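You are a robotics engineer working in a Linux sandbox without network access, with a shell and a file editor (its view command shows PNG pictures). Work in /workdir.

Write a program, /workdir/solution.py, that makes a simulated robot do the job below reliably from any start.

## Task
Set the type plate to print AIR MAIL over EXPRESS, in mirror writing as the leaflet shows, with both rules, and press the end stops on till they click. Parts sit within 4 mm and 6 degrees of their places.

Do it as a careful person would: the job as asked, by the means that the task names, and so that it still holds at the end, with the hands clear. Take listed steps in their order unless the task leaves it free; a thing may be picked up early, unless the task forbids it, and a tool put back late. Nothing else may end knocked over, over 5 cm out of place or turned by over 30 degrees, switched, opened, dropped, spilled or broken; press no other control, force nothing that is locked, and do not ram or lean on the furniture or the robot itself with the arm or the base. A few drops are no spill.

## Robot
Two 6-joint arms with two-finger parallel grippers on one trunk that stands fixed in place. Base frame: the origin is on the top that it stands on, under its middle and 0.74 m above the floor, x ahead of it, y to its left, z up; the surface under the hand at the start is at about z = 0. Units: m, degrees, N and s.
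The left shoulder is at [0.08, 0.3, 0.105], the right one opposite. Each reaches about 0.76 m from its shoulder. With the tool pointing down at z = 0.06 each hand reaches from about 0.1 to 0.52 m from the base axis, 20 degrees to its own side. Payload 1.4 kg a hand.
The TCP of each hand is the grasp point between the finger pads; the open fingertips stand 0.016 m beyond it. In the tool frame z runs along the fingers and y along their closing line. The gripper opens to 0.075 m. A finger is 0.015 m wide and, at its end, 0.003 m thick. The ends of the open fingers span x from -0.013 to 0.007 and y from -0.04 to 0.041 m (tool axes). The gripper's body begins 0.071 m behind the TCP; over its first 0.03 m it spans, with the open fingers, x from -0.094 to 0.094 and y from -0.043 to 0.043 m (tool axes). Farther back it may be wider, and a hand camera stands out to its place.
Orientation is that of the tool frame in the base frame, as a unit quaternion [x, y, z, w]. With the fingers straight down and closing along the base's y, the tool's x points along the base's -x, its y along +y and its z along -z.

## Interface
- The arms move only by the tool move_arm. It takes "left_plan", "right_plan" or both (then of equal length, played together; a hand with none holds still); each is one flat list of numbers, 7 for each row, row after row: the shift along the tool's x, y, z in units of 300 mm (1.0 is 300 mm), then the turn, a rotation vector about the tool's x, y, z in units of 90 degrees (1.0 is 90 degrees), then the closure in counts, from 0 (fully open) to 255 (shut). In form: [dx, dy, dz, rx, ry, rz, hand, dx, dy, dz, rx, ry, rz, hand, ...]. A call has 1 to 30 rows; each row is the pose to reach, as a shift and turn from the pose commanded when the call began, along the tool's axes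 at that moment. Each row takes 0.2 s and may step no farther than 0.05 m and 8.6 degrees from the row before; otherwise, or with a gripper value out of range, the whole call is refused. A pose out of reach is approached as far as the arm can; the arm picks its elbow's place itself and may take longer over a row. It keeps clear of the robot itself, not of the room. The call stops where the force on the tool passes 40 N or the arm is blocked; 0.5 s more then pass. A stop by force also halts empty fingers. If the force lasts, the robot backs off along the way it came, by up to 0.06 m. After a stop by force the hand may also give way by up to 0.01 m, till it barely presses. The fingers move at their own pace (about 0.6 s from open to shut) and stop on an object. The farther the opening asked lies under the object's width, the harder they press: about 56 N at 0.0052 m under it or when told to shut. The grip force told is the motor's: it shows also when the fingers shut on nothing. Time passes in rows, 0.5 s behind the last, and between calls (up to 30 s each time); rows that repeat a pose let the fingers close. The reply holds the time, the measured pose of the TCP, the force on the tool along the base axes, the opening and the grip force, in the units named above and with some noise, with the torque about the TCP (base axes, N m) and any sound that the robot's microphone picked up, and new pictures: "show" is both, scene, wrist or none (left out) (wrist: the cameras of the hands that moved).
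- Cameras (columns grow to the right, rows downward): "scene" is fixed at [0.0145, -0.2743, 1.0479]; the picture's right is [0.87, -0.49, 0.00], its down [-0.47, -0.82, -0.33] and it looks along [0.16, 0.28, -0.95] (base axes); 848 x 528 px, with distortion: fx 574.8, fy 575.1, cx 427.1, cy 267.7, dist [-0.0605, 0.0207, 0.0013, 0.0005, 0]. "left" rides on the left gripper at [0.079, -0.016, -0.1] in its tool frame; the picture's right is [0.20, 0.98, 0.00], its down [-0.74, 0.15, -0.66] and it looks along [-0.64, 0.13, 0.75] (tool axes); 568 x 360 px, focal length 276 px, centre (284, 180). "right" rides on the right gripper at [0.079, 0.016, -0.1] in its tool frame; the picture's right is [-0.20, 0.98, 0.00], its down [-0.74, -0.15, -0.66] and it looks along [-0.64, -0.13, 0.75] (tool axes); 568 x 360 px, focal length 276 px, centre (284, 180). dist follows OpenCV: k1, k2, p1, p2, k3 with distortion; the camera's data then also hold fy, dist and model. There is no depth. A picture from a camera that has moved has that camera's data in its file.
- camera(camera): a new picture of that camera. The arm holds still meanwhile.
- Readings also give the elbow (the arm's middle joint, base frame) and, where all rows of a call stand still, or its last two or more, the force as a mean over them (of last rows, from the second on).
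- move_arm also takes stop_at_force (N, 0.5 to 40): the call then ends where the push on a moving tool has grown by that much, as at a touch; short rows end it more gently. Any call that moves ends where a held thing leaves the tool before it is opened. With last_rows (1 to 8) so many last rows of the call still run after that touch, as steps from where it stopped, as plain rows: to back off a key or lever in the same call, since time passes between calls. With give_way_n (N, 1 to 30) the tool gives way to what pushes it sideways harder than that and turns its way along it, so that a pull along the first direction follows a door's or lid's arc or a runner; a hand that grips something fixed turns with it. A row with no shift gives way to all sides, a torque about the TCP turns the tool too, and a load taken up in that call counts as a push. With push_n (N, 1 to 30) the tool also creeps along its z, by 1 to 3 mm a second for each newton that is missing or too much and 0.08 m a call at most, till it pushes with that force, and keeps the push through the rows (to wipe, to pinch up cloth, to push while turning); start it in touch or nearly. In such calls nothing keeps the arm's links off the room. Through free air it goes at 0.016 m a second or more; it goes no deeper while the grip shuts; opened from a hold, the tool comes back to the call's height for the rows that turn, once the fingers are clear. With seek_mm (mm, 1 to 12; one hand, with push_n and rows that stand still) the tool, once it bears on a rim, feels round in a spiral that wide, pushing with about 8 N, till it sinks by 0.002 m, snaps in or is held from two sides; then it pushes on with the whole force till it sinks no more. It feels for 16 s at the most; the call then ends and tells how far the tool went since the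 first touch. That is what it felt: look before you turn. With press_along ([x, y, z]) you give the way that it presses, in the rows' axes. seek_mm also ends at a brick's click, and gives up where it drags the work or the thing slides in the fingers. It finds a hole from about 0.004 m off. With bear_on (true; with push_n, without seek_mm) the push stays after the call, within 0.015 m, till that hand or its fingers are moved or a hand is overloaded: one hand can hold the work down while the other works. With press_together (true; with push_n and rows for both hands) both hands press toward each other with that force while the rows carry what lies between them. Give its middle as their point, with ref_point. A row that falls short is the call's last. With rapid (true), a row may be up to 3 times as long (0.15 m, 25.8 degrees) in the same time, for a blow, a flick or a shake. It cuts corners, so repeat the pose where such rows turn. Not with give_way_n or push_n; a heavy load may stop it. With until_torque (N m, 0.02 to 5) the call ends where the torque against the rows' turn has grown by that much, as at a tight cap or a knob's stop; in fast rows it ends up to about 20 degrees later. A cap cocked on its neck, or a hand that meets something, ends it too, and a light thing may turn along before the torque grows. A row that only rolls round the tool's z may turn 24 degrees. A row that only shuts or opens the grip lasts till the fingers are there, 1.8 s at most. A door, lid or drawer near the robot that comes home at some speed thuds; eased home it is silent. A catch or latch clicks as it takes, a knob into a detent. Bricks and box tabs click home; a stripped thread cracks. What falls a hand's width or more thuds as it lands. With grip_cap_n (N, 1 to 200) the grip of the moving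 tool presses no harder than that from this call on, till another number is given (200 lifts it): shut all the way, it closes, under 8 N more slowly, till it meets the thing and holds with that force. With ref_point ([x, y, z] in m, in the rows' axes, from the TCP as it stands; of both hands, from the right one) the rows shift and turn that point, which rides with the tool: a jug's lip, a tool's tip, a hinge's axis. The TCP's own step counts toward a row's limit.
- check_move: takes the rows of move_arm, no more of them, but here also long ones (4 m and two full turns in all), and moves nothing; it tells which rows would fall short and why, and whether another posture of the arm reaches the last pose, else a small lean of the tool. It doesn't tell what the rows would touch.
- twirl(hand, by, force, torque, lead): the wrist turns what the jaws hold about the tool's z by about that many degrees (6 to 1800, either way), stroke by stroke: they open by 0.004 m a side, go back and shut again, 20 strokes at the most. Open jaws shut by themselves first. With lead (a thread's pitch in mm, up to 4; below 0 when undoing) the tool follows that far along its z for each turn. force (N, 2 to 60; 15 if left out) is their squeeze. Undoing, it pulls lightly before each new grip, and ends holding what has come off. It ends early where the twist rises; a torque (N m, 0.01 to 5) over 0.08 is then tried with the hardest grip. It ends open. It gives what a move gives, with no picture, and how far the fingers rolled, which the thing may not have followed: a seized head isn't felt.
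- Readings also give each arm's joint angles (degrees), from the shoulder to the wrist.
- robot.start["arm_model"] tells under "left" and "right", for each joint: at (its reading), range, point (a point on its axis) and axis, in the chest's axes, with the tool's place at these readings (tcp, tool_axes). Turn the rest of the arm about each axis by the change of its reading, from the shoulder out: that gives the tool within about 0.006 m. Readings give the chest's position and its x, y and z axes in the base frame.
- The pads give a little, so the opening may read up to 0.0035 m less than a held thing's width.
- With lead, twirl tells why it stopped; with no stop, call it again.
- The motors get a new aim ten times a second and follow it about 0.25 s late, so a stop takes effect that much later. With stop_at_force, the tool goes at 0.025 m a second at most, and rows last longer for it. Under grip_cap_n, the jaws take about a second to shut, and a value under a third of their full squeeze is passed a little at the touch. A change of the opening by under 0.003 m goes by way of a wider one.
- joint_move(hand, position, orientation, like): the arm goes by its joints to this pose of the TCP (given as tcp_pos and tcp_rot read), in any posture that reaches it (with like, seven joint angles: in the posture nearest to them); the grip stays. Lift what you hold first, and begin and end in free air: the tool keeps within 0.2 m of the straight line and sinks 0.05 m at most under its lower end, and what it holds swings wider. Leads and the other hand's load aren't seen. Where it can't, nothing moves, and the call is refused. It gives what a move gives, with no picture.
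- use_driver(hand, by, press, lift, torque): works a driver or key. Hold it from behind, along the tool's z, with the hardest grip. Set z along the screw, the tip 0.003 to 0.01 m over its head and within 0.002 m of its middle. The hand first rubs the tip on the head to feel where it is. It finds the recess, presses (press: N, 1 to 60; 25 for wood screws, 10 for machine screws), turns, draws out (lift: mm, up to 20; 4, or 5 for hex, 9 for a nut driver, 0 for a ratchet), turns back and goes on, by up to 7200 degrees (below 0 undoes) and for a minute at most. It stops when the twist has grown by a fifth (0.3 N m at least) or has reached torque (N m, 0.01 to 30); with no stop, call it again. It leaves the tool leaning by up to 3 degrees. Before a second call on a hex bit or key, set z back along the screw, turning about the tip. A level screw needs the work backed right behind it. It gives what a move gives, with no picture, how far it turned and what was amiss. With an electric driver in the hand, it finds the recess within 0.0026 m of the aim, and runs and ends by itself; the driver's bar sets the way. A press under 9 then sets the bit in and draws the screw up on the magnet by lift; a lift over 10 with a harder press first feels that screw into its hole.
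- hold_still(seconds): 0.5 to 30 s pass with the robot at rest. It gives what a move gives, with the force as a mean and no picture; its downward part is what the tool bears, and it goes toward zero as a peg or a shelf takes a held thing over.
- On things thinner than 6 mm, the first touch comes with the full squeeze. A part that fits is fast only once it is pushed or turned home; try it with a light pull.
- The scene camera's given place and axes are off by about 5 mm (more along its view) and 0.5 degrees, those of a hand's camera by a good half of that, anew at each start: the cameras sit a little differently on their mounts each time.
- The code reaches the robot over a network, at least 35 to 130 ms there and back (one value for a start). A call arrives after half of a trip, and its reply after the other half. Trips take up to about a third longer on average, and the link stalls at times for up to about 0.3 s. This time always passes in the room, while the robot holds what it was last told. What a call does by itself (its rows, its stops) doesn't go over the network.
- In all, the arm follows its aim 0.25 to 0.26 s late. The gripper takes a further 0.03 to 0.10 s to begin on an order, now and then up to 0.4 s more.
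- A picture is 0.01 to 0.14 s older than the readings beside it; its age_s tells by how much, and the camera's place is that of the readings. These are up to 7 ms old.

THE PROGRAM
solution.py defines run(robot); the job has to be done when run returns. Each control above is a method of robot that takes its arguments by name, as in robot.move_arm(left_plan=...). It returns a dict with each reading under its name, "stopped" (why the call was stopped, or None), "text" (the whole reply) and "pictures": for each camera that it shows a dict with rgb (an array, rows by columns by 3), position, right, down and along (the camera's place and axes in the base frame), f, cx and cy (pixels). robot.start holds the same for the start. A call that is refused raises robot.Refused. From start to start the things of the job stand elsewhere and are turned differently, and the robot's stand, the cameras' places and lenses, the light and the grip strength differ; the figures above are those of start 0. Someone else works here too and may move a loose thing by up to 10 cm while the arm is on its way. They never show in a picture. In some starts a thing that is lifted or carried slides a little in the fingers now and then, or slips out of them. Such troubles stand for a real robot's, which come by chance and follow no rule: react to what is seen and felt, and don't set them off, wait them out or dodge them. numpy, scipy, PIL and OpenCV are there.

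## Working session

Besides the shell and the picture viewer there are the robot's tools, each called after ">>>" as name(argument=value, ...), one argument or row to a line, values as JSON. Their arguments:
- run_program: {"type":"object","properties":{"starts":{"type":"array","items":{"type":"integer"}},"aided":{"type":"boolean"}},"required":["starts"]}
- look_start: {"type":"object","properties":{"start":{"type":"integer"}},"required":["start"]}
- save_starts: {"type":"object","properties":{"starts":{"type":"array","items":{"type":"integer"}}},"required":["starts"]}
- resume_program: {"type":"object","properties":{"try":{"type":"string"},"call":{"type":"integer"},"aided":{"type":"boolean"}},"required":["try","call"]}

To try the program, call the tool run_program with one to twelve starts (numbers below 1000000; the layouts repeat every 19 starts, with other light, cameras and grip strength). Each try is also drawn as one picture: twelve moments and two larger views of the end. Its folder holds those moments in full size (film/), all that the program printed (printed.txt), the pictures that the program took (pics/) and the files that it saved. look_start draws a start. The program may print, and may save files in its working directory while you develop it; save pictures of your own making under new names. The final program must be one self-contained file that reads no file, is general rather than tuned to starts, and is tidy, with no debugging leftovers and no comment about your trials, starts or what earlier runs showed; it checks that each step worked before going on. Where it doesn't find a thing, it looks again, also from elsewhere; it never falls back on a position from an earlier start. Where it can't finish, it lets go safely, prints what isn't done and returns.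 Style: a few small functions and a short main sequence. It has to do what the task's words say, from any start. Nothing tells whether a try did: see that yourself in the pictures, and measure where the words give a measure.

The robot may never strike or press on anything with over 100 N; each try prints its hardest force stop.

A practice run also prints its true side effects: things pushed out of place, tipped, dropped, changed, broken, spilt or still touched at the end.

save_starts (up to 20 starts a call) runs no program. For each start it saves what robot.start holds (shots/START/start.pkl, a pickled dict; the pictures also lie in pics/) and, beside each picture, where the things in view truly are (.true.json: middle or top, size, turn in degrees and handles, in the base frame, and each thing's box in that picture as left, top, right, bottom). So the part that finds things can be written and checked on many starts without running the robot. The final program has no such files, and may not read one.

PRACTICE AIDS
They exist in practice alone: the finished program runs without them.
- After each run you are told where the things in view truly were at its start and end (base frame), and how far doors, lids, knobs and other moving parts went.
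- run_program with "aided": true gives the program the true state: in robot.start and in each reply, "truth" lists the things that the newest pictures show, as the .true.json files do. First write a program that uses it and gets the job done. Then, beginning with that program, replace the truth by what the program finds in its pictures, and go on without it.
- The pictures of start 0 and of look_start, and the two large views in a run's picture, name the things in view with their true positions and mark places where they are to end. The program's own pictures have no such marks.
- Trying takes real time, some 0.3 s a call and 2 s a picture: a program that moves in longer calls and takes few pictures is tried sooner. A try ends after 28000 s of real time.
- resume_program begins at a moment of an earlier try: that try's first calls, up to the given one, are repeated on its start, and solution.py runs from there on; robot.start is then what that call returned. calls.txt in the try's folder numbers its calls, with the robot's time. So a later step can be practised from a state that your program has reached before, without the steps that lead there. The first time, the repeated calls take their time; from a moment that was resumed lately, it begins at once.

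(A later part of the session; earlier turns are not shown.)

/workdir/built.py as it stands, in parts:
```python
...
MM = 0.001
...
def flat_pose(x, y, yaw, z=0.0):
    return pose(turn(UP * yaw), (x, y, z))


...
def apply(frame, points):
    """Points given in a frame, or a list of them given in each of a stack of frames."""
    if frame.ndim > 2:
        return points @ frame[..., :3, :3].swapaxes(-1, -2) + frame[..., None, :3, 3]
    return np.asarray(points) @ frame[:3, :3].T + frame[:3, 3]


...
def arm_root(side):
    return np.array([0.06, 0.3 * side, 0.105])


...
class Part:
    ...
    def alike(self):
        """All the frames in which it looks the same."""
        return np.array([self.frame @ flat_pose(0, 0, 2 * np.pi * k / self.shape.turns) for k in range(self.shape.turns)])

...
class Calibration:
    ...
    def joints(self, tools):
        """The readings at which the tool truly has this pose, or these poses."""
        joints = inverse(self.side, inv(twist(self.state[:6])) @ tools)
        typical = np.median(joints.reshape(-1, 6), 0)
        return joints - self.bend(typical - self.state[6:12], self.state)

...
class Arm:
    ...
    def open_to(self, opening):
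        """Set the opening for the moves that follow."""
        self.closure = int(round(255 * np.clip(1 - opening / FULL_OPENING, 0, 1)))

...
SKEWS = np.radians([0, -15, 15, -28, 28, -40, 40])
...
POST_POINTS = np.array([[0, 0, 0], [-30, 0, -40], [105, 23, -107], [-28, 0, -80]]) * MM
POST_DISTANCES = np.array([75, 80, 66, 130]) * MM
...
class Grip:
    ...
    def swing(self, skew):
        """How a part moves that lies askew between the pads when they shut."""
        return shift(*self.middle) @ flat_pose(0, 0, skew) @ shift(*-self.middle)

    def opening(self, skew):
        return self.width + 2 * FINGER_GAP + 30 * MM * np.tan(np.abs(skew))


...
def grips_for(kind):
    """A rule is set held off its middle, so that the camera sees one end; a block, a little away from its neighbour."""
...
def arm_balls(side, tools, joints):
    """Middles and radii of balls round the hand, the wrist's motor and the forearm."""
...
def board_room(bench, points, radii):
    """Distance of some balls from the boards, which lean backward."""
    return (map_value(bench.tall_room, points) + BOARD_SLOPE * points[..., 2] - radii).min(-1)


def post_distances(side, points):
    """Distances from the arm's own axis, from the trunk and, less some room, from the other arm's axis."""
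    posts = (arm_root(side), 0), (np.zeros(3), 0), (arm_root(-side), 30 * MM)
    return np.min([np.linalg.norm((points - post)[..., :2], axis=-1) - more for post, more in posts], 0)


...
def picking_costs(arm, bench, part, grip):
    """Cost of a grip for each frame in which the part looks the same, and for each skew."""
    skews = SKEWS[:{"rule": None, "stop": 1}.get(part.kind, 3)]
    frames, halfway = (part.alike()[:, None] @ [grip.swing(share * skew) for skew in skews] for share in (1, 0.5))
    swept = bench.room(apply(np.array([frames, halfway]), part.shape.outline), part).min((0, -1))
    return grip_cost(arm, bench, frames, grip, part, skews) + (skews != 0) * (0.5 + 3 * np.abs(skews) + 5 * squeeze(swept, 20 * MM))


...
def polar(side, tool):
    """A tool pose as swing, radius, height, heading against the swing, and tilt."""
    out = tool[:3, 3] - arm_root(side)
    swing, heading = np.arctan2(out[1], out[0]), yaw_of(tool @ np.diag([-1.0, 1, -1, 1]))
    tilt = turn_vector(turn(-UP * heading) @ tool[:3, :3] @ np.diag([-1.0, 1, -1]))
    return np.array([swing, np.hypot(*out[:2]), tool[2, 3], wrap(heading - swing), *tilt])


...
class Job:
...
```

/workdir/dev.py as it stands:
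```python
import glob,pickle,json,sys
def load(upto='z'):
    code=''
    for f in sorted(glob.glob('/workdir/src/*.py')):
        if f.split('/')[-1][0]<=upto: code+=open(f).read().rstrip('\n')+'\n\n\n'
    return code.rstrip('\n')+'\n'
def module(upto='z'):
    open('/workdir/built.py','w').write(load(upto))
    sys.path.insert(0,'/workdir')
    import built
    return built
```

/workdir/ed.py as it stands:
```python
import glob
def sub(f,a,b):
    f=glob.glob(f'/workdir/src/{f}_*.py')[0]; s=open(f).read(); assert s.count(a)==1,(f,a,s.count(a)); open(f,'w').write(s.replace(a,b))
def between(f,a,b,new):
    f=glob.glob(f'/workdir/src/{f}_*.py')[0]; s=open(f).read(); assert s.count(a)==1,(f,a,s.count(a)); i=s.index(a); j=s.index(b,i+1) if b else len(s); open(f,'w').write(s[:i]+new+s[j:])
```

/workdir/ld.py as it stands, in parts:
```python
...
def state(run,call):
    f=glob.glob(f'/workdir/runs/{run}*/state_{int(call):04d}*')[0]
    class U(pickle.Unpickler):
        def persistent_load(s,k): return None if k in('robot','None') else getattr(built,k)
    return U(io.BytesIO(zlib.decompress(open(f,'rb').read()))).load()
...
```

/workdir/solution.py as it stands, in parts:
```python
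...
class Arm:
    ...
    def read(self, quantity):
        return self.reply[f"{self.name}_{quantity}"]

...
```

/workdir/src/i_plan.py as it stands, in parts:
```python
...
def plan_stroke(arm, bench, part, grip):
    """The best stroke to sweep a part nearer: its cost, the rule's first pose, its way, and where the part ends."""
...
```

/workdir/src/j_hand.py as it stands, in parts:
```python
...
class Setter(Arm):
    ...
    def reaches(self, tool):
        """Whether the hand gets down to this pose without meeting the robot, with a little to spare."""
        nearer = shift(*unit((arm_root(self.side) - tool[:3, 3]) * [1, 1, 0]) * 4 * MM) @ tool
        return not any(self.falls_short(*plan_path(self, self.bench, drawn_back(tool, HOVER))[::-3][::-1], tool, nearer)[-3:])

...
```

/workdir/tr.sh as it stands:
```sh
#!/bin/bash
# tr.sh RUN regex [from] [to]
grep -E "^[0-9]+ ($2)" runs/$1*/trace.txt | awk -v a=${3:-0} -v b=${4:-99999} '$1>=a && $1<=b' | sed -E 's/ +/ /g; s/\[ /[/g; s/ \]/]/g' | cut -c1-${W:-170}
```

```bash
cd /workdir; cat src/g_arm.py src/b_kin.py
```

```text
# ---------------------------------------------------------------- one arm

LINK_LOADS = [(1, 1.0, (0, 0, 0.13)), (2, 0.8, (0.12, 0, 0.05)), (3, 0.4, (0.05, 0, 0.02)), (4, 0.35, (0.02, 0, 0)),
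              (5, 0.6, (0.08, 0, -0.01))]
PLAY = np.array([0.18, 0.1, 0.1, 0.25, 0.2, 0.2]) * DEG
FRICTION, STICKING = np.array([0.15, 0.35, 0.25, 0.15, 0.2, 0.2]) * DEG, 0.3 * DEG


def gravity_torques(side, joints):
    frames, torques = link_frames(side, joints), np.zeros(6)
    axes = np.array([frame[:3, :3] @ axis for frame, axis in zip(frames, JOINT_AXES)])
    origins = np.array([frame[:3, 3] for frame in frames[:6]])
    for link, mass, centre in LINK_LOADS:
        lever = apply(frames[link], centre) - origins
        torques += 9.8 * mass * (lever[:, 0] * axes[:, 1] - lever[:, 1] * axes[:, 0]) * (np.arange(6) <= link)
    return torques


class Calibration:
    """Kalman estimate of what lies between an arm's readings and its true pose: stand, joint zeros, sag and play."""

    def __init__(self, side):
        self.side = side
        self.state = np.concatenate([np.zeros(12), np.array([0, 0.05, 0.1, 0.3, 0.2, 0]) * DEG, np.zeros(6)])
        spread = np.concatenate([np.array([9, 9, 5]) * MM, np.array([0.4, 0.4, 0.8, 1.2, 1.5, 1.5, 3, 1.5, 2.5]) * DEG,
                                 np.array([0, 0.12, 0.15, 0.4, 0.4, 0]) * DEG, PLAY])
        self.covariance = self.prior = np.diag(spread ** 2)

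    def bend(self, joints, state):
        return state[6:12] + state[12:18] * gravity_torques(self.side, joints) + state[18:]

    def tool(self, joints, state=None):
        """The true pose of the tool at these readings."""
        state = self.state if state is None else state
        return twist(state[:6]) @ forward(self.side, joints + self.bend(joints, state))

    def joints(self, tools):
        """The readings at which the tool truly has this pose, or these poses."""
        joints = inverse(self.side, inv(twist(self.state[:6])) @ tools)
        typical = np.median(joints.reshape(-1, 6), 0)
        return joints - self.bend(typical - self.state[6:12], self.state)

    def moved(self, change):
        """The play is taken up anew as the joints move."""
        keep = np.concatenate([np.ones(18), np.full(6, np.exp(-0.1 - np.abs(change).max() / (12 * DEG)))])
        self.state, self.covariance = self.state * keep, self.covariance * np.outer(keep, keep)
        self.covariance[18:, 18:] += np.diag(PLAY ** 2 * (1 - keep[18:] ** 2))

    def slopes(self, joints, frame):
        """How a thing seen at this pose would seem to move with each number of the state."""
        held = inv(self.tool(joints)) @ frame
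        steps = np.eye(len(self.state)) * 1e-5
        return np.array([untwist(inv(frame) @ self.tool(joints, self.state + step) @ held) for step in steps]).T / 1e-5

    def spread(self, joints, frame):
        slopes = self.slopes(joints, frame)
        return np.sqrt(np.diag(slopes @ self.covariance @ slopes.T))

    def learn(self, joints, fit, known, spread):
        """Learn from the fit of a thing whose pose is known within the spread, unless the two are at odds."""
        slopes, miss = self.slopes(joints, fit.frame), untwist(inv(fit.frame) @ known)
        noise = np.linalg.inv(fit.information + np.eye(6)) + np.diag(np.square(spread))
        total = np.linalg.inv(slopes @ self.covariance @ slopes.T + noise)
        if miss @ total @ miss > 30:
            return False
        gain = self.covariance @ slopes.T @ total
        self.state = self.state + gain @ miss
        self.covariance = self.covariance - gain @ slopes @ self.covariance
        return True


class Arm:
    """Moves one arm between true poses and keeps its latest readings and picture."""

    def __init__(self, robot, name):
        self.robot, self.name, self.side = robot, name, SIDES[name]
        self.calibration = Calibration(self.side)
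        self.gains = white_balance(robot.start["pictures"][name])
        self.mount = camera_mount(self.side)
        self.joints, self.closure, self.adrift = None, 0, True
        self.sag, self.friction = np.zeros(6), FRICTION
        self.note(robot.start)
        self.command = forward(self.side, self.joints)
        self.measure_mount()

    def note(self, reply):
        self.reply, self.picture = reply, reply["pictures"].get(self.name)
        if self.picture:
            read = camera_pose(self.picture) @ inv(camera_mount(self.side))
        else:
            read = pose(Rotation.from_quat(self.read("tcp_rot")).as_matrix(), self.read("tcp_pos"))
        joints = inverse(self.side, read)
        if self.joints is not None:
            self.calibration.moved(joints - self.joints)
        self.joints = joints

    def read(self, quantity):
        return self.reply[f"{self.name}_{quantity}"]

    @property
    def tool(self):
        return self.calibration.tool(self.joints)

    def view(self):
        if not self.picture:
            self.picture = self.robot.camera(camera=self.name)["pictures"][self.name]
        tool = self.tool
        hand = [apply(tool, body) for body in hand_bodies(self.read("opening"))]
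        return View(self.picture, tool @ self.mount, self.gains).without(hand, 3)

    def measure_mount(self):
        """Find the camera's place on the hand from the open fingers in its picture."""
        nominal = camera_mount(self.side)
        fit = fit_edges(View(self.picture, nominal, self.gains), open_finger_edges, np.eye(4),
                        [0.003] * 3 + [0.004] * 3, (14, 10, 6, 4, 2.5))
        if fit.share > 0.6:
            self.mount = inv(fit.frame) @ nominal

    def anchor(self):
        """Make the commanded pose known by an absolute move; only in free air."""
        target = forward(self.side, np.clip(self.joints, JOINT_LOW, JOINT_HIGH))
        self.note(self.robot.joint_move(hand=self.name, position=target[:3, 3].tolist(), like=list(self.read("joint angles")),
                                        orientation=Rotation.from_matrix(target[:3, :3]).as_quat().tolist()))
        self.command, self.adrift = target, False

    def command_for(self, target, start):
        """The pose to command for a true pose, allowing for sag and for the friction on the way from these joint angles."""
        joints = self.calibration.joints(target)
        lag = self.sag + self.friction * np.tanh((joints - start) / STICKING)
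        return forward(self.side, np.clip(joints + lag, JOINT_LOW, JOINT_HIGH))

    def plan(self, commands):
        """The robot's rows for these commanded poses; a long turn goes on past half a circle."""
        rows = [np.zeros(7)]
        for command in commands:
            way, rotation = np.split(untwist(inv(self.command) @ command), 2)
            rotation = min(rotation / (np.pi / 2), rotation / (np.pi / 2) - 4 * unit(rotation),
                           key=lambda choice: np.linalg.norm(choice - rows[-1][3:6]))
            rows.append(np.r_[way / 0.3, rotation, self.closure])
        return {f"{self.name}_plan": np.ravel(rows[1:]).tolist()}

    def send(self, commands, step=30 * MM, rest=0, look=False, **options):
        """Go through these commanded poses in short rows; False if the arm was stopped."""
        poses = [self.command]
        for command in commands:
            start, way = poses[-1], untwist(inv(poses[-1]) @ command)
            count = int(max(np.linalg.norm(way[:3]) / step, np.linalg.norm(way[3:]) / (7.5 * DEG))) + 1
            poses += [blend(start, command, (k + 1) / count) for k in range(count)]
        poses = poses[1:] + poses[-1:] * rest
        while poses:
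            batch, poses = poses[:30], poses[30:]
            self.note(self.robot.move_arm(**self.plan(batch), show="wrist" if look and not poses else "none", **options))
            self.command = batch[-1]
            halted = bool(self.reply["stopped"]) or "out of reach" in self.reply["text"]
            if halted or "push_n" in options:
                trace("stopped", self, self.reply["stopped"], self.read("wrist_force"))
                self.command, self.adrift = forward(self.side, self.joints), True
            if halted:
                return False
        return True

    def move(self, *targets, **options):
        """Go through these true poses, and learn from how far the joints then trail; False if the arm was stopped."""
        starts = [self.joints] + [self.calibration.joints(target) for target in targets[:-1]]
        if not self.send([self.command_for(*pair) for pair in zip(targets, starts)], **options):
            return False
        way = np.tanh((self.joints - starts[-1]) / STICKING)
        surprise = np.clip(inverse(self.side, self.command) - self.joints - self.sag - self.friction * way, -0.6 * DEG, 0.6 * DEG)
        self.sag, self.friction = self.sag + 0.35 * surprise, np.maximum(self.friction + 0.05 * surprise * way, 0)
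        return True

    def falls_short(self, *targets):
        """For each of these true poses in turn, whether the robot says that it would not get there."""
        text = self.robot.check_move(**self.plan([self.command_for(target, self.joints) for target in targets]))["text"]
        rows = re.findall(r"\d+", "".join(re.findall(r"fall short: rows?([\d, ]+)", text)))
        return [str(row + 1) in rows for row in range(len(targets))]

    def rise(self, height, **options):
        return self.send([raised(self.command, height)], **options)

    def open_to(self, opening):
        """Set the opening for the moves that follow."""
        self.closure = int(round(255 * np.clip(1 - opening / FULL_OPENING, 0, 1)))

    def grip(self, opening, **options):
        self.open_to(opening)
        return self.send([], rest=3, **options)
# ---------------------------------------------------------------- arm kinematics

SIDES = {"left": 1, "right": -1}
TOOL_AXES = np.array([[0.0, 0, 1], [0, 1, 0], [-1, 0, 0]])
UPPER_ARM, FOREARM, WRIST_LINK = 0.264, np.array([0.245, 0, 0.06]), 0.074
TOOL_OFFSET = np.array([0.1663, 0, -0.044])
JOINT_AXES = np.eye(3)[[2, 1, 1, 1, 2, 0]]
JOINT_LOW = np.radians([-145, -85, -72, -86, -85, -115])
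JOINT_HIGH = np.radians([145, 115, 82, 86, 85, 115])


def arm_root(side):
    return np.array([0.06, 0.3 * side, 0.105])


def link_frames(side, joints):
    """Frames of the six links, then that of the TCP."""
    offsets = [arm_root(side), (0.02, 0, 0), (0, 0, UPPER_ARM), FOREARM, (WRIST_LINK, 0, 0), (0, 0, 0)]
    frames = [np.eye(4)]
    for offset, axis, angle in zip(offsets, JOINT_AXES, joints):
        frames.append(frames[-1] @ pose(turn(axis * angle), offset))
    return frames[1:] + [frames[-1] @ pose(TOOL_AXES, TOOL_OFFSET)]


def forward(side, joints):
    return link_frames(side, joints)[-1]


def inverse(side, tools):
    """Elbow-up joint angles for one tool pose or a stack of them; the elbow is straight where it is too far."""
    axes = tools[..., :3, :3] @ TOOL_AXES.T
    wrist = tools[..., :3, 3] - axes @ TOOL_OFFSET - arm_root(side)
    swing = np.arctan2(wrist[..., 1], wrist[..., 0])
    cos, sin = np.cos(swing)[..., None], np.sin(swing)[..., None]
    ahead = cos * axes[..., 0, :] + sin * axes[..., 1, :]
    across = cos * axes[..., 1, :] - sin * axes[..., 0, :]
    pitch = np.arctan2(-axes[..., 2, 0], ahead[..., 0])
    out = np.hypot(wrist[..., 0], wrist[..., 1]) - 0.02 - WRIST_LINK * np.cos(pitch)
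    up = wrist[..., 2] + WRIST_LINK * np.sin(pitch)
    forearm = np.linalg.norm(FOREARM)
    bend = np.arccos(np.clip((out ** 2 + up ** 2 - UPPER_ARM ** 2 - forearm ** 2) / (2 * UPPER_ARM * forearm), -1, 1))
    shoulder = np.arctan2(out, up) - np.arctan2(forearm * np.sin(bend), UPPER_ARM + forearm * np.cos(bend))
    elbow = bend - np.arctan2(FOREARM[0], FOREARM[2])
    return np.stack([swing, shoulder, elbow, pitch - shoulder - elbow, np.arcsin(np.clip(across[..., 0], -1, 1)),
                     np.arctan2(-across[..., 2], across[..., 1])], -1)


def joint_room(joints):
    """Angle left to the nearest joint limit; negative beyond it."""
    return np.minimum(joints - JOINT_LOW, JOINT_HIGH - joints).min(-1)


def tool_pose(place, heading, lean=0.0, roll=0.0):
    """Fingers down with the camera looking toward heading, leant forward and then rolled sideways."""
    return pose(turn(UP * heading) @ turn((0, -lean, 0)) @ turn((roll, 0, 0)) @ np.diag([-1.0, 1, -1]), place)
```

```bash
cd /workdir; W=150 ./tr.sh 059_start54 "." 172 184 | cut -c1-170; echo; W=150 ./tr.sh 059_start54 "." 652 666 | cut -c1-170; grep -n -i "slid\|slip\|left the\|thud\|leaves" runs/059_start54/texts.txt | cut -c1-260 | head
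```

```text
172 move rule cost 2.38 right (0.481,-0.134,0) lean 35 w 10 mid 68 skew 0 rake spot (0.595,0.018,-33)
173 seek R t=390.1 rule(0.481,-0.134,0) 79 0.91 [-4.3 1.2 -0. -0. 0. -0.2]
174 part R t=390.1 rule(0.477,-0.133,-0) 85 0.92 [1.9 -2.1 -3.9 -3.5 1.5 -0.4]
175 part R t=392.2 rule(0.481,-0.133,-0) 74 0.99 [-2.2 -0.6 2. 0.3 -0. -0.]
176 part R t=393.7 rule(0.481,-0.134,-0) 75 0.91 [-2.4 0.5 0.8 0.9 0.6 -0.1]
177 grasp R t=393.7 [1.6 0. 2. 0. -0.3 0.]
178 grip R t=395.1 -1.00
179 setback the part has slipped out
180 survey plate (0.486,0.030,91) A(0.077,0.148,80) E(0.263,0.041,105) E(0.365,0.074,160) I(0.452,0.235,75) L(0.199,0.088,150) M(0.307,-0.007,80) N(0.
181 survey plate (0.486,0.030,91) A(0.077,0.148,80) E(0.263,0.041,105) E(0.365,0.074,160) I(0.452,0.235,75) L(0.199,0.088,150) M(0.307,-0.007,80) N(0.
182 plate L t=410.1 201 0.99 0.98 [-1.7 0.9 0.1 0.1 0.1 -0.1]
183 plate L t=412.3 197 0.98 0.98 [-1.1 0.6 0. -0. 0.1 -0.2]
184 plate L t=415.2 151 0.88 0.80 [0.4 -0.5 -0.3 0.1 0.1 -0.]

652 move rule cost 4.82 left (0.347,0.047,-90) lean 35 w 10 mid 68 skew 0 rake spot (0.737,0.101,55)
653 seek L t=1171.4 rule(0.347,0.047,-90) 77 1.00 [4.3 -3.4 -0. 0. -0. -0.3]
654 part L t=1171.4 rule(0.343,0.043,-90) 78 1.00 [1.1 0.4 -2. 0.5 0.7 0.1]
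655 part L t=1173.3 rule(0.343,0.043,-90) 88 0.97 [1.2 0.2 -1.6 -0.2 0.6 0.1]
656 part L t=1174.8 rule(0.343,0.043,-90) 99 0.94 [1.4 0.5 -1.3 -0.4 0.1 0.1]
657 grasp L t=1174.8 [-0.1 0. -0.2 0. 0. 0.]
658 grip L t=1176.2 -1.20
659 stopped L t=1178.2 stopped in row 5 (left hand): the held thing left the tool; the commanded pose is now the measured one [-0.3, -0.3, -0.2]
660 setback the part has slipped out
661 survey plate (0.487,0.030,91) N(0.610,0.118,175) T(0.671,0.052,0) rule(0.799,0.204,42) rule(0.343,0.043,-89) stop(0.081,0.018,0) stop(0.710,0.106,
662 survey plate (0.487,0.030,91) N(0.610,0.118,175) T(0.671,0.052,0) rule(0.798,0.204,39) rule(0.341,0.044,-90) stop(0.081,0.018,0) stop(0.712,0.106,
663 plate L t=1190.8 213 0.98 0.97 [-1.5 1.7 -0.5 -0.1 0.3 -0.1]
664 plate L t=1192.8 187 0.96 0.95 [-1.4 1.2 0.1 -0. 0.1 -0.2]
665 plate L t=1195.8 163 0.90 0.85 [0.6 0.1 0.2 0.1 0.2 0.1]
666 move rule cost 5.90 left (0.341,0.044,-90) lean 15 w 10 mid 30 skew 0 None spot (0.480,0.180,0)
218:218 #202 move_arm time_s: 469.0 | right joints allow a turn about the tool's z of: [180.0, -60.0] | stopped in row 2 (right hand): the held thing left the tool; the commanded pose is now the measured one
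630:630 #659 move_arm time_s: 1178.2 | left joints allow a turn about the tool's z of: [50.0, -190.0] | stopped in row 5 (left hand): the held thing left the tool; the commanded pose is now the measured one
```

```bash
cd /workdir; cat build.py | head -40; cat ld.py | head -40
```

```text
import dev,sys,re,glob,base64
code=dev.load(); args=sys.argv[1:]
if 'final' in args:
    code=open('/workdir/header.txt').read()+re.sub(r'(?m)^ *trace\(.*\n','',code)
else:
    tail='''
_run,_place=run,Job.place_next
def run(robot): _run(_Count(robot))
def _p(self): _save(self,self.steps_left()[0][0]); return _place(self)
Job.place_next=_p
'''
    if args and args[0]=='resume':
        f=glob.glob(f'/workdir/runs/{args[1]}*/state_{int(args[2]):04d}*')[0]; args=args[3:]
        tail+=f"_STATE={base64.b64encode(open(f,'rb').read())!r}\ndef _init(self,robot): self.__dict__.update(_load(_STATE,robot).__dict__)\nJob.__init__=_init\nJob.prepare=lambda self:True\n"
    code=open('/workdir/tracer.py').read()+code+tail+'\n'.join(args)+'\n'
open('/workdir/solution.py','w').write(code); compile(code,'s','exec'); print(len(code.split('\n')),'lines')
from show import *
import io,zlib
def state(run,call):
    f=glob.glob(f'/workdir/runs/{run}*/state_{int(call):04d}*')[0]
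    class U(pickle.Unpickler):
        def persistent_load(s,k): return None if k in('robot','None') else getattr(built,k)
    return U(io.BytesIO(zlib.decompress(open(f,'rb').read()))).load()
def mapim(b,m):
    v=View(m,camera_pose(m),white_balance(m)); p=Plan(v,AREA_CENTRE,AREA_HALF,CELL,0.); im=bgr(p.rgb)
    for g,c in ((b.table_room,(0,255,255)),(b.tall_room,(0,0,255))): cv2.drawContours(im,cv2.findContours(np.uint8(g<0),1,1)[0],-1,c,1)
    return im,lambda q: tuple(np.int32((np.asarray(q)[:2]-p.origin)/p.step).tolist())
def upright(im,S=2): return cv2.resize(cv2.rotate(im[::-1].copy(),cv2.ROTATE_90_COUNTERCLOCKWISE),None,fx=S,fy=S)
def loadpic(f):
    m=json.load(open(f[:-4]+'.json')); m['rgb']=cv2.imread(f)[...,::-1].copy(); return m
```

```bash
cd /workdir; python3 - <<'E'
from ed import *
sub('i', '''    """Distances from the arm's own axis, from the trunk and, less some room, from the other arm's axis."""
    posts = (arm_root(side), 0), (np.zeros(3), 0), (arm_root(-side), 30 * MM)''', '''    """Distances from the arm's own axis, from the trunk and, less some room for its shoulder, from the other arm's axis."""
    posts = (arm_root(side), 0), (np.zeros(3), 0), (arm_root(-side), np.minimum(0.3 * points[..., 2], 30 * MM))''')
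E
cat > t79.py <<'E'
from ld import *
job=state('059_start73',214)
b=job.bench
A=[p for p in b.parts if p.kind=='A'][0]
print(A.place)
for arm in job.arms:
    res=[]
    for g in grips_for('A'):
        c=picking_costs(arm,b,A,g)
        res.append((c.min(),g,np.unravel_index(c.argmin(),c.shape)))
    res.sort(key=lambda r:r[0])
    for c,g,i in res[:4]:
        tool=A.alike()[i[0]]@g.swing(SKEWS[i[1]])@g.tool
        j=arm.calibration.joints(tool)
        posts = post_distances(arm.side, apply(tool, POST_POINTS * [1, -arm.side, 1])) - POST_DISTANCES
        pts,rad=arm_balls(arm.side,tool,j)
        print(arm.name,round(c,1),np.degrees(polar(arm.side,tool)[[3,5]]).round(),np.degrees(j).round(),(posts*1000).round(),round(float(board_room(b,pts,rad))*1000))
E
python3 t79.py
```

```text
[0.13 0.28 0.  ]
left 19.4 [12. 30.] [-7.  1. 50. 69. -2. -6.] [ -8.  32. -20.   1.] 18
left 21.3 [-68.  30.] [-55.  -7.  57.  68.  11.  18.] [ -2.  20. -20. -16.] 97
left 27.2 [27. 15.] [  1. -17.  56.  67.  -4. -13.] [ -5.  27. -10. -15.] -1
left 29.3 [-66.  15.] [-48. -24.  59.  68.   6.  26.] [ -1.  17.  -4. -27.] 96
right 72.5 [ 17. -54.] [79. 37.  2. -4. 18. -8.] [ -4. -14. 114. -45.] 98
right 86.4 [ 17. -50.] [80. 39. -4.  4. 17. -9.] [ -4. -16. 113. -50.] 98
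right 115.0 [ 17. -45.] [ 80.  42. -14.  15.  15. -10.] [ -5. -22. 117. -59.] 94
right 161.7 [ 17. -35.] [ 81.  51. -34.  36.  12. -11.] [ -6. -27. 108. -69.] 90
```

```bash
cd /workdir; cat > probe.txt <<'E'
def run(robot):
    job=Job(robot); b=job.bench
    A=[p for p in b.parts if p.kind=='A'][0]
    for arm in job.arms:
        res=[]
        for g in grips_for('A'):
            c=picking_costs(arm,b,A,g)
            for i in np.ndindex(c.shape):
                res.append((c[i],g,i))
        res.sort(key=lambda r:r[0])
        for c,g,i in res[:14]:
            tool=A.alike()[i[0]]@g.swing(SKEWS[i[1]])@g.tool
            arm.open_to(g.opening(SKEWS[i[1]]))
            print(arm.name,round(c,1),np.degrees(polar(arm.side,tool)[[3,5]]).round(),i,arm.reaches(tool))
E
python3 build.py resume 059_start73 214 "$(cat probe.txt)"
```

```text
2099 lines
```

>>> resume_program(
  try="runs/059_start73",
  call=214,
)

```text
start 73: the program ran to its end; ended at 411 s after 28 calls; force stops 0; side effects: none; picture: runs/060_start73/film.png
truly, at the start (base frame, m): type plate middle [0.49, 0.032, 0.011], turned 91.0 degrees; letter a type block middle [0.206, 0.236, 0.012], turned -17.0 degrees; letter i type block middle [0.455, 0.239, 0.012], turned 77.0 degrees; letter r type block middle [0.153, 0.02, 0.012], turned 70.0 degrees; blank type block middle [0.811, -0.113, 0.01], turned 24.0 degrees; letter m type block middle [0.31, -0.005, 0.012], turned 78.0 degrees; letter a type block middle [0.078, 0.15, 0.012], turned 82.0 degrees; letter i type block middle [0.255, -0.174, 0.012], turned 149.0 degrees; letter l type block middle [0.201, 0.09, 0.012], turned 147.0 degrees; letter e type block middle [0.368, 0.077, 0.012], turned 161.0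 degrees; letter x type block middle [0.476, 0.184, 0.012], turned -173.0 degrees; letter p type block middle [0.655, 0.223, 0.012], turned -165.0 degrees; letter r type block middle [0.132, 0.172, 0.012], turned -152.0 degrees; letter e type block middle [0.269, 0.043, 0.012], turned 105.0 degrees; letter s type block middle [0.705, 0.012, 0.012], turned -3.0 degrees; letter s type block middle [0.592, -0.215, 0.012], turned -141.0 degrees
truly, at the end (base frame, m): type plate middle [0.49, 0.032, 0.011], turned 91.0 degrees; letter a type block middle [0.133, 0.278, 0.012], turned -8.0 degrees; letter i type block middle [0.455, 0.239, 0.012], turned 77.0 degrees; letter r type block middle [0.463, 0.074, 0.021], turned 91.0 degrees; blank type block middle [0.464, 0.054, 0.019], turned -89.0 degrees; letter m type block middle [0.464, 0.034, 0.021], turned 91.0 degrees; letter a type block middle [0.463, 0.114, 0.021], turned 91.0 degrees; letter i type block middle [0.462, 0.094, 0.021], turned 91.0 degrees; letter l type block middle [0.201, 0.09, 0.012], turned 147.0 degrees; letter e type block middle [0.368, 0.077, 0.012], turned 161.0 degrees; letter x type block middle [0.476, 0.184, 0.012], turned -173.0 degrees; letter p type block middle [0.655, 0.223, 0.012], turned -165.0 degrees; letter r type block middle [0.132, 0.172, 0.012], turned -152.0 degrees; letter e type block middle [0.269, 0.043, 0.012], turned 105.0 degrees; letter s type block middle [0.705, 0.012, 0.012], turned -3.0 degrees; letter s type block middle [0.592, -0.215, 0.012], turned -141.0 degrees
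left 19.4 [12. 30.] (0, 0) False
left 21.3 [-68.  30.] (0, 2) False
left 27.2 [27. 15.] (0, 2) False
left 28.1 [-83.  30.] (0, 0) False
left 29.2 [28. 30.] (0, 2) False
left 29.3 [-66.  15.] (0, 2) False
left 31.3 [11. 15.] (0, 0) False
left 38.3 [-4. 30.] (0, 1) False
left 38.9 [11.  0.] (0, 0) False
left 39.6 [-4.  0.] (0, 1) False
left 41.0 [89. 30.] (0, 1) False
left 43.3 [27.  0.] (0, 2) False
left 44.0 [-81.  15.] (0, 0) False
left 52.2 [-98.  30.] (0, 1) False
right 72.5 [ 17. -54.] (0, 2) False
right 86.4 [ 17. -50.] (0, 2) False
right 108.7 [  2. -54.] (0, 0) False
right 115.0 [ 17. -45.] (0, 2) False
right 121.4 [  2. -50.] (0, 0) False
right 145.6 [-13. -54.] (0, 1) False
right 151.7 [  2. -45.] (0, 0) False
right 161.7 [ 17. -35.] (0, 2) False
right 162.9 [-13. -50.] (0, 1) False
right 193.4 [  2. -35.] (0, 0) False
right 203.0 [-13. -45.] (0, 1) False
right 237.2 [-13. -35.] (0, 1) False
right 1034.1 [ 78. -54.] (0, 1) False
right 1043.6 [ 78. -50.] (0, 1) False
```

```bash
cd /workdir; cp src_bak6/i_plan.py src/i_plan.py; cat > t80.py <<'E'
from ld import *
job=state('059_start73',214)
b=job.bench
A=[p for p in b.parts if p.kind=='A'][0]
g=[g for g in grips_for('rule') if g.use=='rake'][0]
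for pos in [(0.133,0.278),(0.12,0.24),(0.06,0.21),(0.06,-0.2),(0.14,-0.3),(0.07,0.0),(0.1,0.02),(0.05,0.06)]:
  A.frame=flat_pose(*pos,0.1)
  print(pos,'pick',[round(min(picking_costs(arm,b,A,gg).min() for gg in grips_for('A')),1) for arm in job.arms],end=' ')
  for arm in job.arms:
    c,start,way,end=plan_stroke(arm,b,A,g)
    print('|',arm.name,round(c,1),(start@g.tool)[:3,3].round(3),(way*1000).round(),end[:2,3].round(3),end=' ')
  print()
E
python3 t80.py
```

```text
(0.133, 0.278) pick [np.float64(13.2), np.float64(52.9)] | left 1003.1 [0.19 0.39 0.09] [-193.   58.    0.] [-0.05  0.33] | right 2.1 [0.08 0.17 0.09] [145. -45.   0.] [0.27 0.24] 
(0.12, 0.24) pick [np.float64(5.0), np.float64(20.2)] | left 1012.3 [0.02 0.14 0.06] [-116.  165.    0.] [0.01 0.4 ] | right 4.6 [0.07 0.14 0.09] [146. -43.   0.] [0.25 0.2 ] 
(0.06, 0.21) pick [np.float64(5.3), np.float64(11.2)] | left 1095.5 [0.06 0.1  0.09] [199.  35.   0.] [0.25 0.24] | right 97.3 [0.19 0.18 0.06] [ -38. -105.    0.] [0.03 0.12] 
(0.06, -0.2) pick [np.float64(7.4), np.float64(4.4)] | left 37.2 [ 0.19 -0.17  0.06] [-38. 105.   0.] [ 0.03 -0.11] | right 1120.2 [ 0.06 -0.08  0.09] [199. -35.   0.] [ 0.25 -0.23] 
(0.14, -0.3) pick [np.float64(97.6), np.float64(14.3)] | left 2.0 [ 0.09 -0.18  0.07] [107.  34.   0.] [ 0.23 -0.27] | right 1001.2 [ 0.23 -0.38  0.09] [-155. -130.    0.] [-0.01 -0.42] 
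(0.07, 0.0) pick [np.float64(14.7), np.float64(22.5)] | left 1013.1 [ 0.16 -0.1   0.06] [69. 88.  0.] [0.13 0.08] | right 32.2 [ 0.01 -0.1   0.09] [ 58. -23.   0.] [ 0.12 -0.02] 
(0.1, 0.02) pick [np.float64(4.3), np.float64(3.9)] | left 1007.6 [ 0.2  -0.07  0.06] [107. 172.   0.] [0.2  0.18] | right 14.7 [ 0.05 -0.08  0.09] [ 59. -18.   0.] [0.15 0.01] 
(0.05, 0.06) pick [np.float64(7.4), np.float64(6.0)] | left 1001.6 [ 0.12 -0.03  0.09] [42. 46.  0.] [0.08 0.1 ] | right 17.1 [ 0.01 -0.07  0.06] [ 86. -13.   0.] [0.12 0.05] 
```

```bash
cd /workdir; cat header.txt; python3 build.py final; python3 - <<'E'
import ast,re,collections
s=open('solution.py').read()
t=ast.parse(s)
words=collections.Counter(re.findall(r'[A-Za-z_]\w*',s))
defs=set()
for n in ast.walk(t):
    if isinstance(n,(ast.FunctionDef,ast.ClassDef)): defs.add(n.name)
    if isinstance(n,ast.Name) and isinstance(n.ctx,ast.Store): defs.add(n.id)
    if isinstance(n,ast.Attribute) and isinstance(n.ctx,ast.Store): defs.add(n.attr)
    if isinstance(n,ast.arg): defs.add(n.arg)
    if isinstance(n,ast.alias): defs.add((n.asname or n.name).split('.')[0])
print('once:',[d for d in defs if words[d]==1])
for f in ast.walk(t):
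    if isinstance(f,ast.FunctionDef):
        st={n.id for n in ast.walk(f) if isinstance(n,ast.Name) and isinstance(n.ctx,ast.Store)}|{a.arg for a in f.args.args}
        ld={n.id for n in ast.walk(f) if isinstance(n,ast.Name) and isinstance(n.ctx,ast.Load)}
        u=st-ld-{'_','self'}
        if u: print('unused in',f.name,u)
        if f.end_lineno-f.lineno>24: print('long',f.name,f.end_lineno-f.lineno)
L=s.split('\n')
print(collections.Counter(min(len(l)//10*10,150) for l in L if len(l)>=120))
E
```

```text
"""Sets a stamp's type plate: AIR MAIL over EXPRESS in mirror writing, both rules, then the end stops.

The fixed camera maps the table. The hand cameras read each part, calibrate the arms against the plate and
guide every pick and every placing. A part that cannot be set with the first grip is put down and taken anew.
"""
2014 lines
once: ['_eye']
long fit_edges 26
unused in open_finger_edges {'_eye'}
long read_block 28
Counter({120: 42, 130: 8})
```

```bash
cd /workdir; cat src/e_find.py
```

```text
# ---------------------------------------------------------------- finding things in a picture

BLOCK_KINDS = [*GLYPHS, "blank", *TOPPLED]
YAWS = np.arange(72) * 5 * DEG
PATCH = np.stack(np.meshgrid(*[np.arange(-24, 25) * MM] * 2), -1)
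WINDOW = np.linalg.norm(PATCH, axis=-1) < 23 * MM
INK_SHARE, STEEP = 1.25, 0.6
HALF_TURN = flat_pose(0, 0, np.pi)
ON_TABLE = np.array([0.01, 0.01, 1e-5, 1e-4, 1e-4, 0.1])


@dataclass(eq=False)
class Part:
    """A loose part; a block's evidence tells how well each letter in each yaw has matched it."""
    kind: str
    frame: np.ndarray
    score: float = 1.0
    evidence: np.ndarray = None
    seen_close: bool = False
    regrips: int = 0
    since: int = field(default_factory=itertools.count().__next__)

    @property
    def place(self):
        return self.frame[:3, 3]

    @property
    def shape(self):
        return SHAPES[self.kind]

    @property
    def astray(self):
        """Whether it has fallen on the plate."""
        return self.place[2] > 0

    def alike(self):
        """All the frames in which it looks the same."""
        return np.array([self.frame @ flat_pose(0, 0, 2 * np.pi * k / self.shape.turns) for k in range(self.shape.turns)])

    def matches(self, other):
        same_sort = self.kind == other.kind or (self.kind in BLOCK_KINDS and other.kind in BLOCK_KINDS)
        return same_sort and np.linalg.norm(apply(inv(self.frame), other.place) / [2 if self.kind == "rule" else 1, 1, 1]) < 24 * MM

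    def merge(self, other):
        """Take in a new sighting, unless it is from afar and the part has been seen from near by."""
        if self.seen_close and not other.seen_close:
            return
        self.seen_close, yaw = other.seen_close, yaw_of(other.frame)
        if self.kind in BLOCK_KINDS:
            at_odds = other.evidence.flat[self.evidence.argmax()] < other.evidence.max() * (1 - 0.1 / other.score)
            self.evidence = other.evidence + (0 if at_odds and other.score > 0.92 else self.evidence)
            kind, turn_index = np.unravel_index(self.evidence.argmax(), self.evidence.shape)
            self.kind, yaw = BLOCK_KINDS[kind], YAWS[turn_index]
        change = 0 if self.kind == "stop" else wrap(yaw - yaw_of(self.frame), 2 * np.pi / self.shape.turns)
        self.frame = flat_pose(*other.place[:2], yaw_of(self.frame) + change, other.place[2])

    def put_at(self, frame):
        if self.kind in BLOCK_KINDS:
            self.evidence = np.roll(self.evidence, round((yaw_of(frame) - yaw_of(self.frame)) / YAWS[1]), 1)
        self.frame = frame


class Plan:
    """A picture redrawn from above, for one height."""

    def __init__(self, view, centre, half, step, height):
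        self.step, self.origin = step, np.asarray(centre[:2]) - half
        axis = np.arange(0, 2 * half + step / 2, step)
        grid = np.stack(np.meshgrid(axis + self.origin[0], axis + self.origin[1], [height]), -1)[:, :, 0]
        pixels = view.project(grid)
        ahead = (grid - view.camera[:3, 3]) @ view.camera[:3, 2] > 0.02
        self.rgb, self.clear = sample(view.rgb, pixels), (sample(view.clear, pixels) > 0.99) & ahead
        self.bright = self.rgb @ BRIGHT
        self.green = self.clear & is_green(self.rgb) & (self.bright > 35)
        self.warm = self.clear & (self.rgb @ WARM > 0.17 * self.bright + 3)

    def mean(self, mask, radius, inner=0.0):
        """Mean of a mask over a disc or ring round each cell."""
        count = int(radius / self.step)
        distance = np.hypot(*np.ogrid[-count:count + 1, -count:count + 1]) * self.step
        kernel = ((distance <= radius) & (distance >= inner)).astype(np.float32)
        return cv2.filter2D(mask.astype(np.float32), -1, kernel / kernel.sum())

    def peaks(self, score, least, apart):
        score = cv2.GaussianBlur(score.astype(np.float32), (0, 0), 1)
        cells = np.argwhere((score > least) & (score == ndimage.maximum_filter(score, int(apart / self.step) | 1)))
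        return self.origin + cells[:, ::-1] * self.step


@lru_cache(maxsize=None)
def letter_faces():
    """One tall image of every letter's face in every turn."""
    turned = [PATCH @ turn(UP * yaw)[:2, :2] for yaw in YAWS]
    return np.float32(np.vstack([np.clip(0.5 - SHAPES[kind].ink_distance(grid) / MM, 0, 1)
                                 for kind in BLOCK_KINDS for grid in turned]))


def ink_templates(eye, blur):
    """The letters with their red walls, seen from a point given from the block's foot."""
    slant = np.clip(-eye[:2] / eye[2] * (RELIEF - BODY) / MM, -8, 8)
    walls = cv2.line(np.zeros((17, 17), np.uint8), (8, 8), np.int32(np.round(8 + slant)).tolist(), 1)
    inks = cv2.GaussianBlur(cv2.dilate(letter_faces(), walls), (0, 0), blur)
    return inks.reshape(len(BLOCK_KINDS), len(YAWS), -1)[:, :, WINDOW.ravel()]


def body_templates(kind, eye, blur):
    """A block's outline at the height of the ink, seen from a point given from its foot, for each yaw."""
    shape, images = SHAPES[kind], np.zeros((len(YAWS),) + WINDOW.shape, np.float32)
    layers = [(shape.corners, 1)]
    if kind in TOPPLED:
        layers.append((box(1.5 * MM, shape.half[1] - 2.5 * MM, 2.5 * MM, shape.height - 2.5 * MM) - [11.5 * MM, 0, 0], 1.8))
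    for image, yaw in zip(images, YAWS):
        for corners, shade in layers[::1 if (eye @ turn(UP * yaw))[0] < -10 * MM else -1]:
            corners = corners @ turn(UP * yaw).T
            level = corners + (eye - corners) * (RELIEF - corners[:, 2:]) / (eye[2] - corners[:, 2:])
            cv2.fillConvexPoly(image, cv2.convexHull(np.int32((level[:, :2] * 0.97 / MM + 24) * 8)), shade, shift=3)
    return ndimage.gaussian_filter(images, (0, blur, blur))[:, WINDOW]


def read_block(view, spot, foot=0.0, retries=3):
    """The block near this spot: its letter and pose, by correlation with every letter in every turn."""
    centre = np.append(spot, foot)
    eye, blur = view.camera[:3, 3] - centre, float(np.clip(view.pixel_size(centre) / MM, 1, 2.5))
    bodies = {kind: body_templates(kind, eye, blur) for kind in ("blank", *TOPPLED)}
    templates = np.vstack(INK_SHARE * ink_templates(eye, blur) + [bodies.get(kind, bodies["blank"]) for kind in BLOCK_KINDS])
    templates[-len(TOPPLED) * len(YAWS):] *= unit(eye)[2] > STEEP
    plan = Plan(view, spot, 31 * MM, MM, foot + RELIEF)
    red = np.float32(plan.rgb @ RED / np.sqrt(plan.bright + 20))
    values, weights = (np.lib.stride_tricks.sliding_window_view(image, WINDOW.shape)[..., WINDOW].reshape(225, -1)
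                       for image in (red, np.float32(plan.clear)))

    def correlate(shifts):
        weight = weights[shifts] / (weights[shifts].sum(1, keepdims=True) + 1)
        centred = values[shifts] - (weight * values[shifts]).sum(1, keepdims=True)
        spread = weight @ (templates ** 2).T - (weight @ templates.T) ** 2
        return (weight * centred) @ templates.T / np.sqrt((weight * centred ** 2).sum(1)[:, None] * spread.clip(1e-3) + 1e-6)

    cells = np.argwhere(np.ones((15, 15)))
    coarse = np.flatnonzero((cells % 2 == 1).all(1))
    near = np.flatnonzero(np.abs(cells - cells[coarse[correlate(coarse).max(1).argmax()]]).max(1) <= 2)
    scores = correlate(near).reshape(len(near), len(BLOCK_KINDS), len(YAWS))
    cell, kind, yaw = np.unravel_index(scores.argmax(), scores.shape)
    frame = flat_pose(*(spot + (cells[near[cell], ::-1] - 7) * MM), YAWS[yaw], foot)
    if retries and np.abs(cells[near[cell]] - 7).max() == 7:
        return read_block(view, frame[:2, 3], foot, retries - 1)
    visible = weights[near[cell]].mean()
    trust = (unit(eye)[2] * visible ** 2) ** 2 / blur
    return Part(BLOCK_KINDS[kind], frame, scores.max() - 0.3 * (1 - visible), trust * scores.max(0))


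def find_blocks(view, plan, foot=0.0):
    """Blocks on the table or, if their foot is higher, on the plate, where they may lie aslant."""
    score = plan.mean(plan.warm, 13 * MM) - plan.mean(plan.warm, 32 * MM, 24 * MM)
    alone = foot > 0 or plan.mean(plan.green, 36 * MM, 26 * MM) > 0.3
    blocks = [read_block(view, spot, foot) for spot in plan.peaks(score * alone, 0.55, 30 * MM)]
    return [block for block in blocks if block.score > (0.4 if foot else 0.75)]


def find_stops(view, plan):
    shade = plan.mean(plan.bright * plan.green, 34 * MM, 22 * MM) / (plan.mean(plan.green, 34 * MM, 22 * MM) + 0.01)
    dark = plan.clear & ~plan.green & ~plan.warm & (plan.bright < 0.95 * shade)
    score = plan.mean(dark, 11 * MM) - 2 * plan.mean(dark, 32 * MM, 22 * MM)
    alone = plan.mean(plan.green, 32 * MM, 22 * MM) > 0.6
    stops = [Part("stop", flat_pose(*spot, 0)) for spot in plan.peaks(score * alone, 0.55, 30 * MM)]
    for stop in stops:
        stop.score = fit_edges(view, SHAPES["stop"].edges, stop.frame, ON_TABLE + [0, 0, 0.01, 0, 0, 0], (4, 3, 2)).share
    return [stop for stop in stops if stop.score > 0.6]


def find_rules(view, centre, half):
    """Rules by their long red stroke; one end may be hidden."""
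    plan = Plan(view, centre, half, 1.5 * MM, RELIEF)
    red = np.float32(plan.rgb @ RED / (plan.bright + 20))
    ridge = plan.warm & (red > 0.1) & (red - cv2.GaussianBlur(red, (0, 0), 3) > 0.06)
    lines = cv2.HoughLinesP(np.uint8(ridge), 1, 0.5 * DEG, 30, minLineLength=40, maxLineGap=3)
    rules, offsets = [], np.arange(-170, 171) * MM
    segments = [] if lines is None else plan.origin + lines.reshape(-1, 2, 2) * plan.step
    for a, b in sorted(segments, key=lambda ends: -np.linalg.norm(ends[1] - ends[0])):
        along = unit(b - a)
        across = np.outer([-25 * MM, -2 * MM, 0, 2 * MM, 25 * MM], [-along[1], along[0]])
        strip = ((a + b) / 2 + np.outer(offsets, along))[:, None] + across
        ink, warm, green, clear = (sample(np.float32(mask), (strip - plan.origin) / plan.step) > 0.5
                                   for mask in (ridge, plan.warm, plan.green, plan.clear))
        labels = ndimage.label(warm[:, 1:4].any(1))[0]
        run = np.flatnonzero((labels == labels[170]) & ink[:, 1:4].any(1))
        if len(run) < 60 or (green | ~clear)[run][:, [0, 4]].mean(0).min() < 0.4 or green[run][:, [0, 4]].mean() < 0.3:
            continue
        shown = [clear[max(run[0] - 7, 0):run[0] + 1, 1:4].all(), clear[run[-1]:run[-1] + 8, 1:4].all()]
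        guesses = np.array([offsets[run[0]] + 78 * MM, offsets[run[-1]] - 78 * MM])[shown]
        if len(guesses) and np.ptp(guesses) < 25 * MM:
            rule = Part("rule", flat_pose(*((a + b) / 2 + guesses.mean() * along), np.arctan2(along[1], along[0])))
            if all(box_distance(rule.place, other.frame, other.shape.hull) > 8 * MM for other in rules):
                rules.append(rule)
    return rules


def find_parts(view, centre, half):
    """The loose parts that stand on the table round this point."""
    plan = Plan(view, centre, half, 2 * MM, 0.6 * BODY)
    rules = find_rules(view, centre, half)
    blocks = [block for block in find_blocks(view, plan)
              if all((np.abs(apply(inv(rule.frame), block.place)[:2]) > [0.09, 0.014]).any() for rule in rules)]
    return rules + blocks + find_stops(view, plan)


def nearest_half_turn(frame, like):
    return frame @ HALF_TURN if abs(wrap(yaw_of(frame) - yaw_of(like))) > np.pi / 2 else frame


def find_plate(view, centre, half, yaws=YAWS[:36]):
    """A rough pose of the plate, but for half a turn, and how well it stands out: 2 at the best."""
    plan = Plan(view, centre, half, 5 * MM, PLATE_TOP / 2)
    evidence = np.float32(plan.clear & ~plan.green & (plan.bright < 190)) - plan.green
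    grid = np.stack(np.meshgrid(*[np.arange(-32, 33) * plan.step] * 2), -1)
    best = (-np.inf, None)
    for yaw in yaws:
        outside = (np.abs(grid @ turn(UP * yaw)[:2, :2]) - PLATE_HALF).max(-1)
        inner, rim = outside < 0, (outside > 4 * MM) & (outside < 24 * MM)
        score = cv2.filter2D(evidence, -1, np.float32(inner / inner.sum() - rim / rim.sum()), borderType=cv2.BORDER_CONSTANT)
        row, column = np.unravel_index(score.argmax(), score.shape)
        if score.max() > best[0]:
            best = (score.max(), flat_pose(*(plan.origin + np.array([column, row]) * plan.step), yaw))
    return best[1], best[0]
```

```bash
cd /workdir; awk 'length>=128 && $0 !~ /^ *trace\(/ {print FILENAME": "$0}' src/*.py
```

```text
src/d_shapes.py: LINES = [(Type((10 * len(line), 14), [], 2, PLATE_FLOOR + BODY - PLATE_TOP), np.array([wall - len(line) * PITCH / 2, middle, PLATE_TOP]))
src/e_find.py:         return same_sort and np.linalg.norm(apply(inv(self.frame), other.place) / [2 if self.kind == "rule" else 1, 1, 1]) < 24 * MM
src/g_arm.py:         surprise = np.clip(inverse(self.side, self.command) - self.joints - self.sag - self.friction * way, -0.6 * DEG, 0.6 * DEG)
src/i_plan.py:     return grip_cost(arm, bench, frames, grip, part, skews) + (skews != 0) * (0.5 + 3 * np.abs(skews) + 5 * squeeze(swept, 20 * MM))
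src/j_hand.py:         self.calibration.learn(self.joints, fit, levelled(fit.frame), [0.01, 0.01, (1 if part.kind in GLYPHS else 5) * MM, DEG, DEG, 0.1])
src/j_hand.py:         return view.without([hull for hull in self.bench.placed_hulls(plate) if np.linalg.norm(hull.mean(0)[:2] - eye) < nearest])
src/j_hand.py:         fit = max((fit_edges(view, part.shape.edges, guess, ON_TABLE, (8, 5, 3, 2)) for guess in guesses), key=lambda fit: fit.hits)
src/k_job.py:         return [part for part in parts if part.seen_close and part.kind in ("blank", *TOPPLED) and part not in blank][-1:], False
src/k_job.py:         grid = sorted(grid[map_value(self.bench.table_room, grid) > 0], key=lambda point: np.linalg.norm(point - self.bench.plate[:3, 3]))
```

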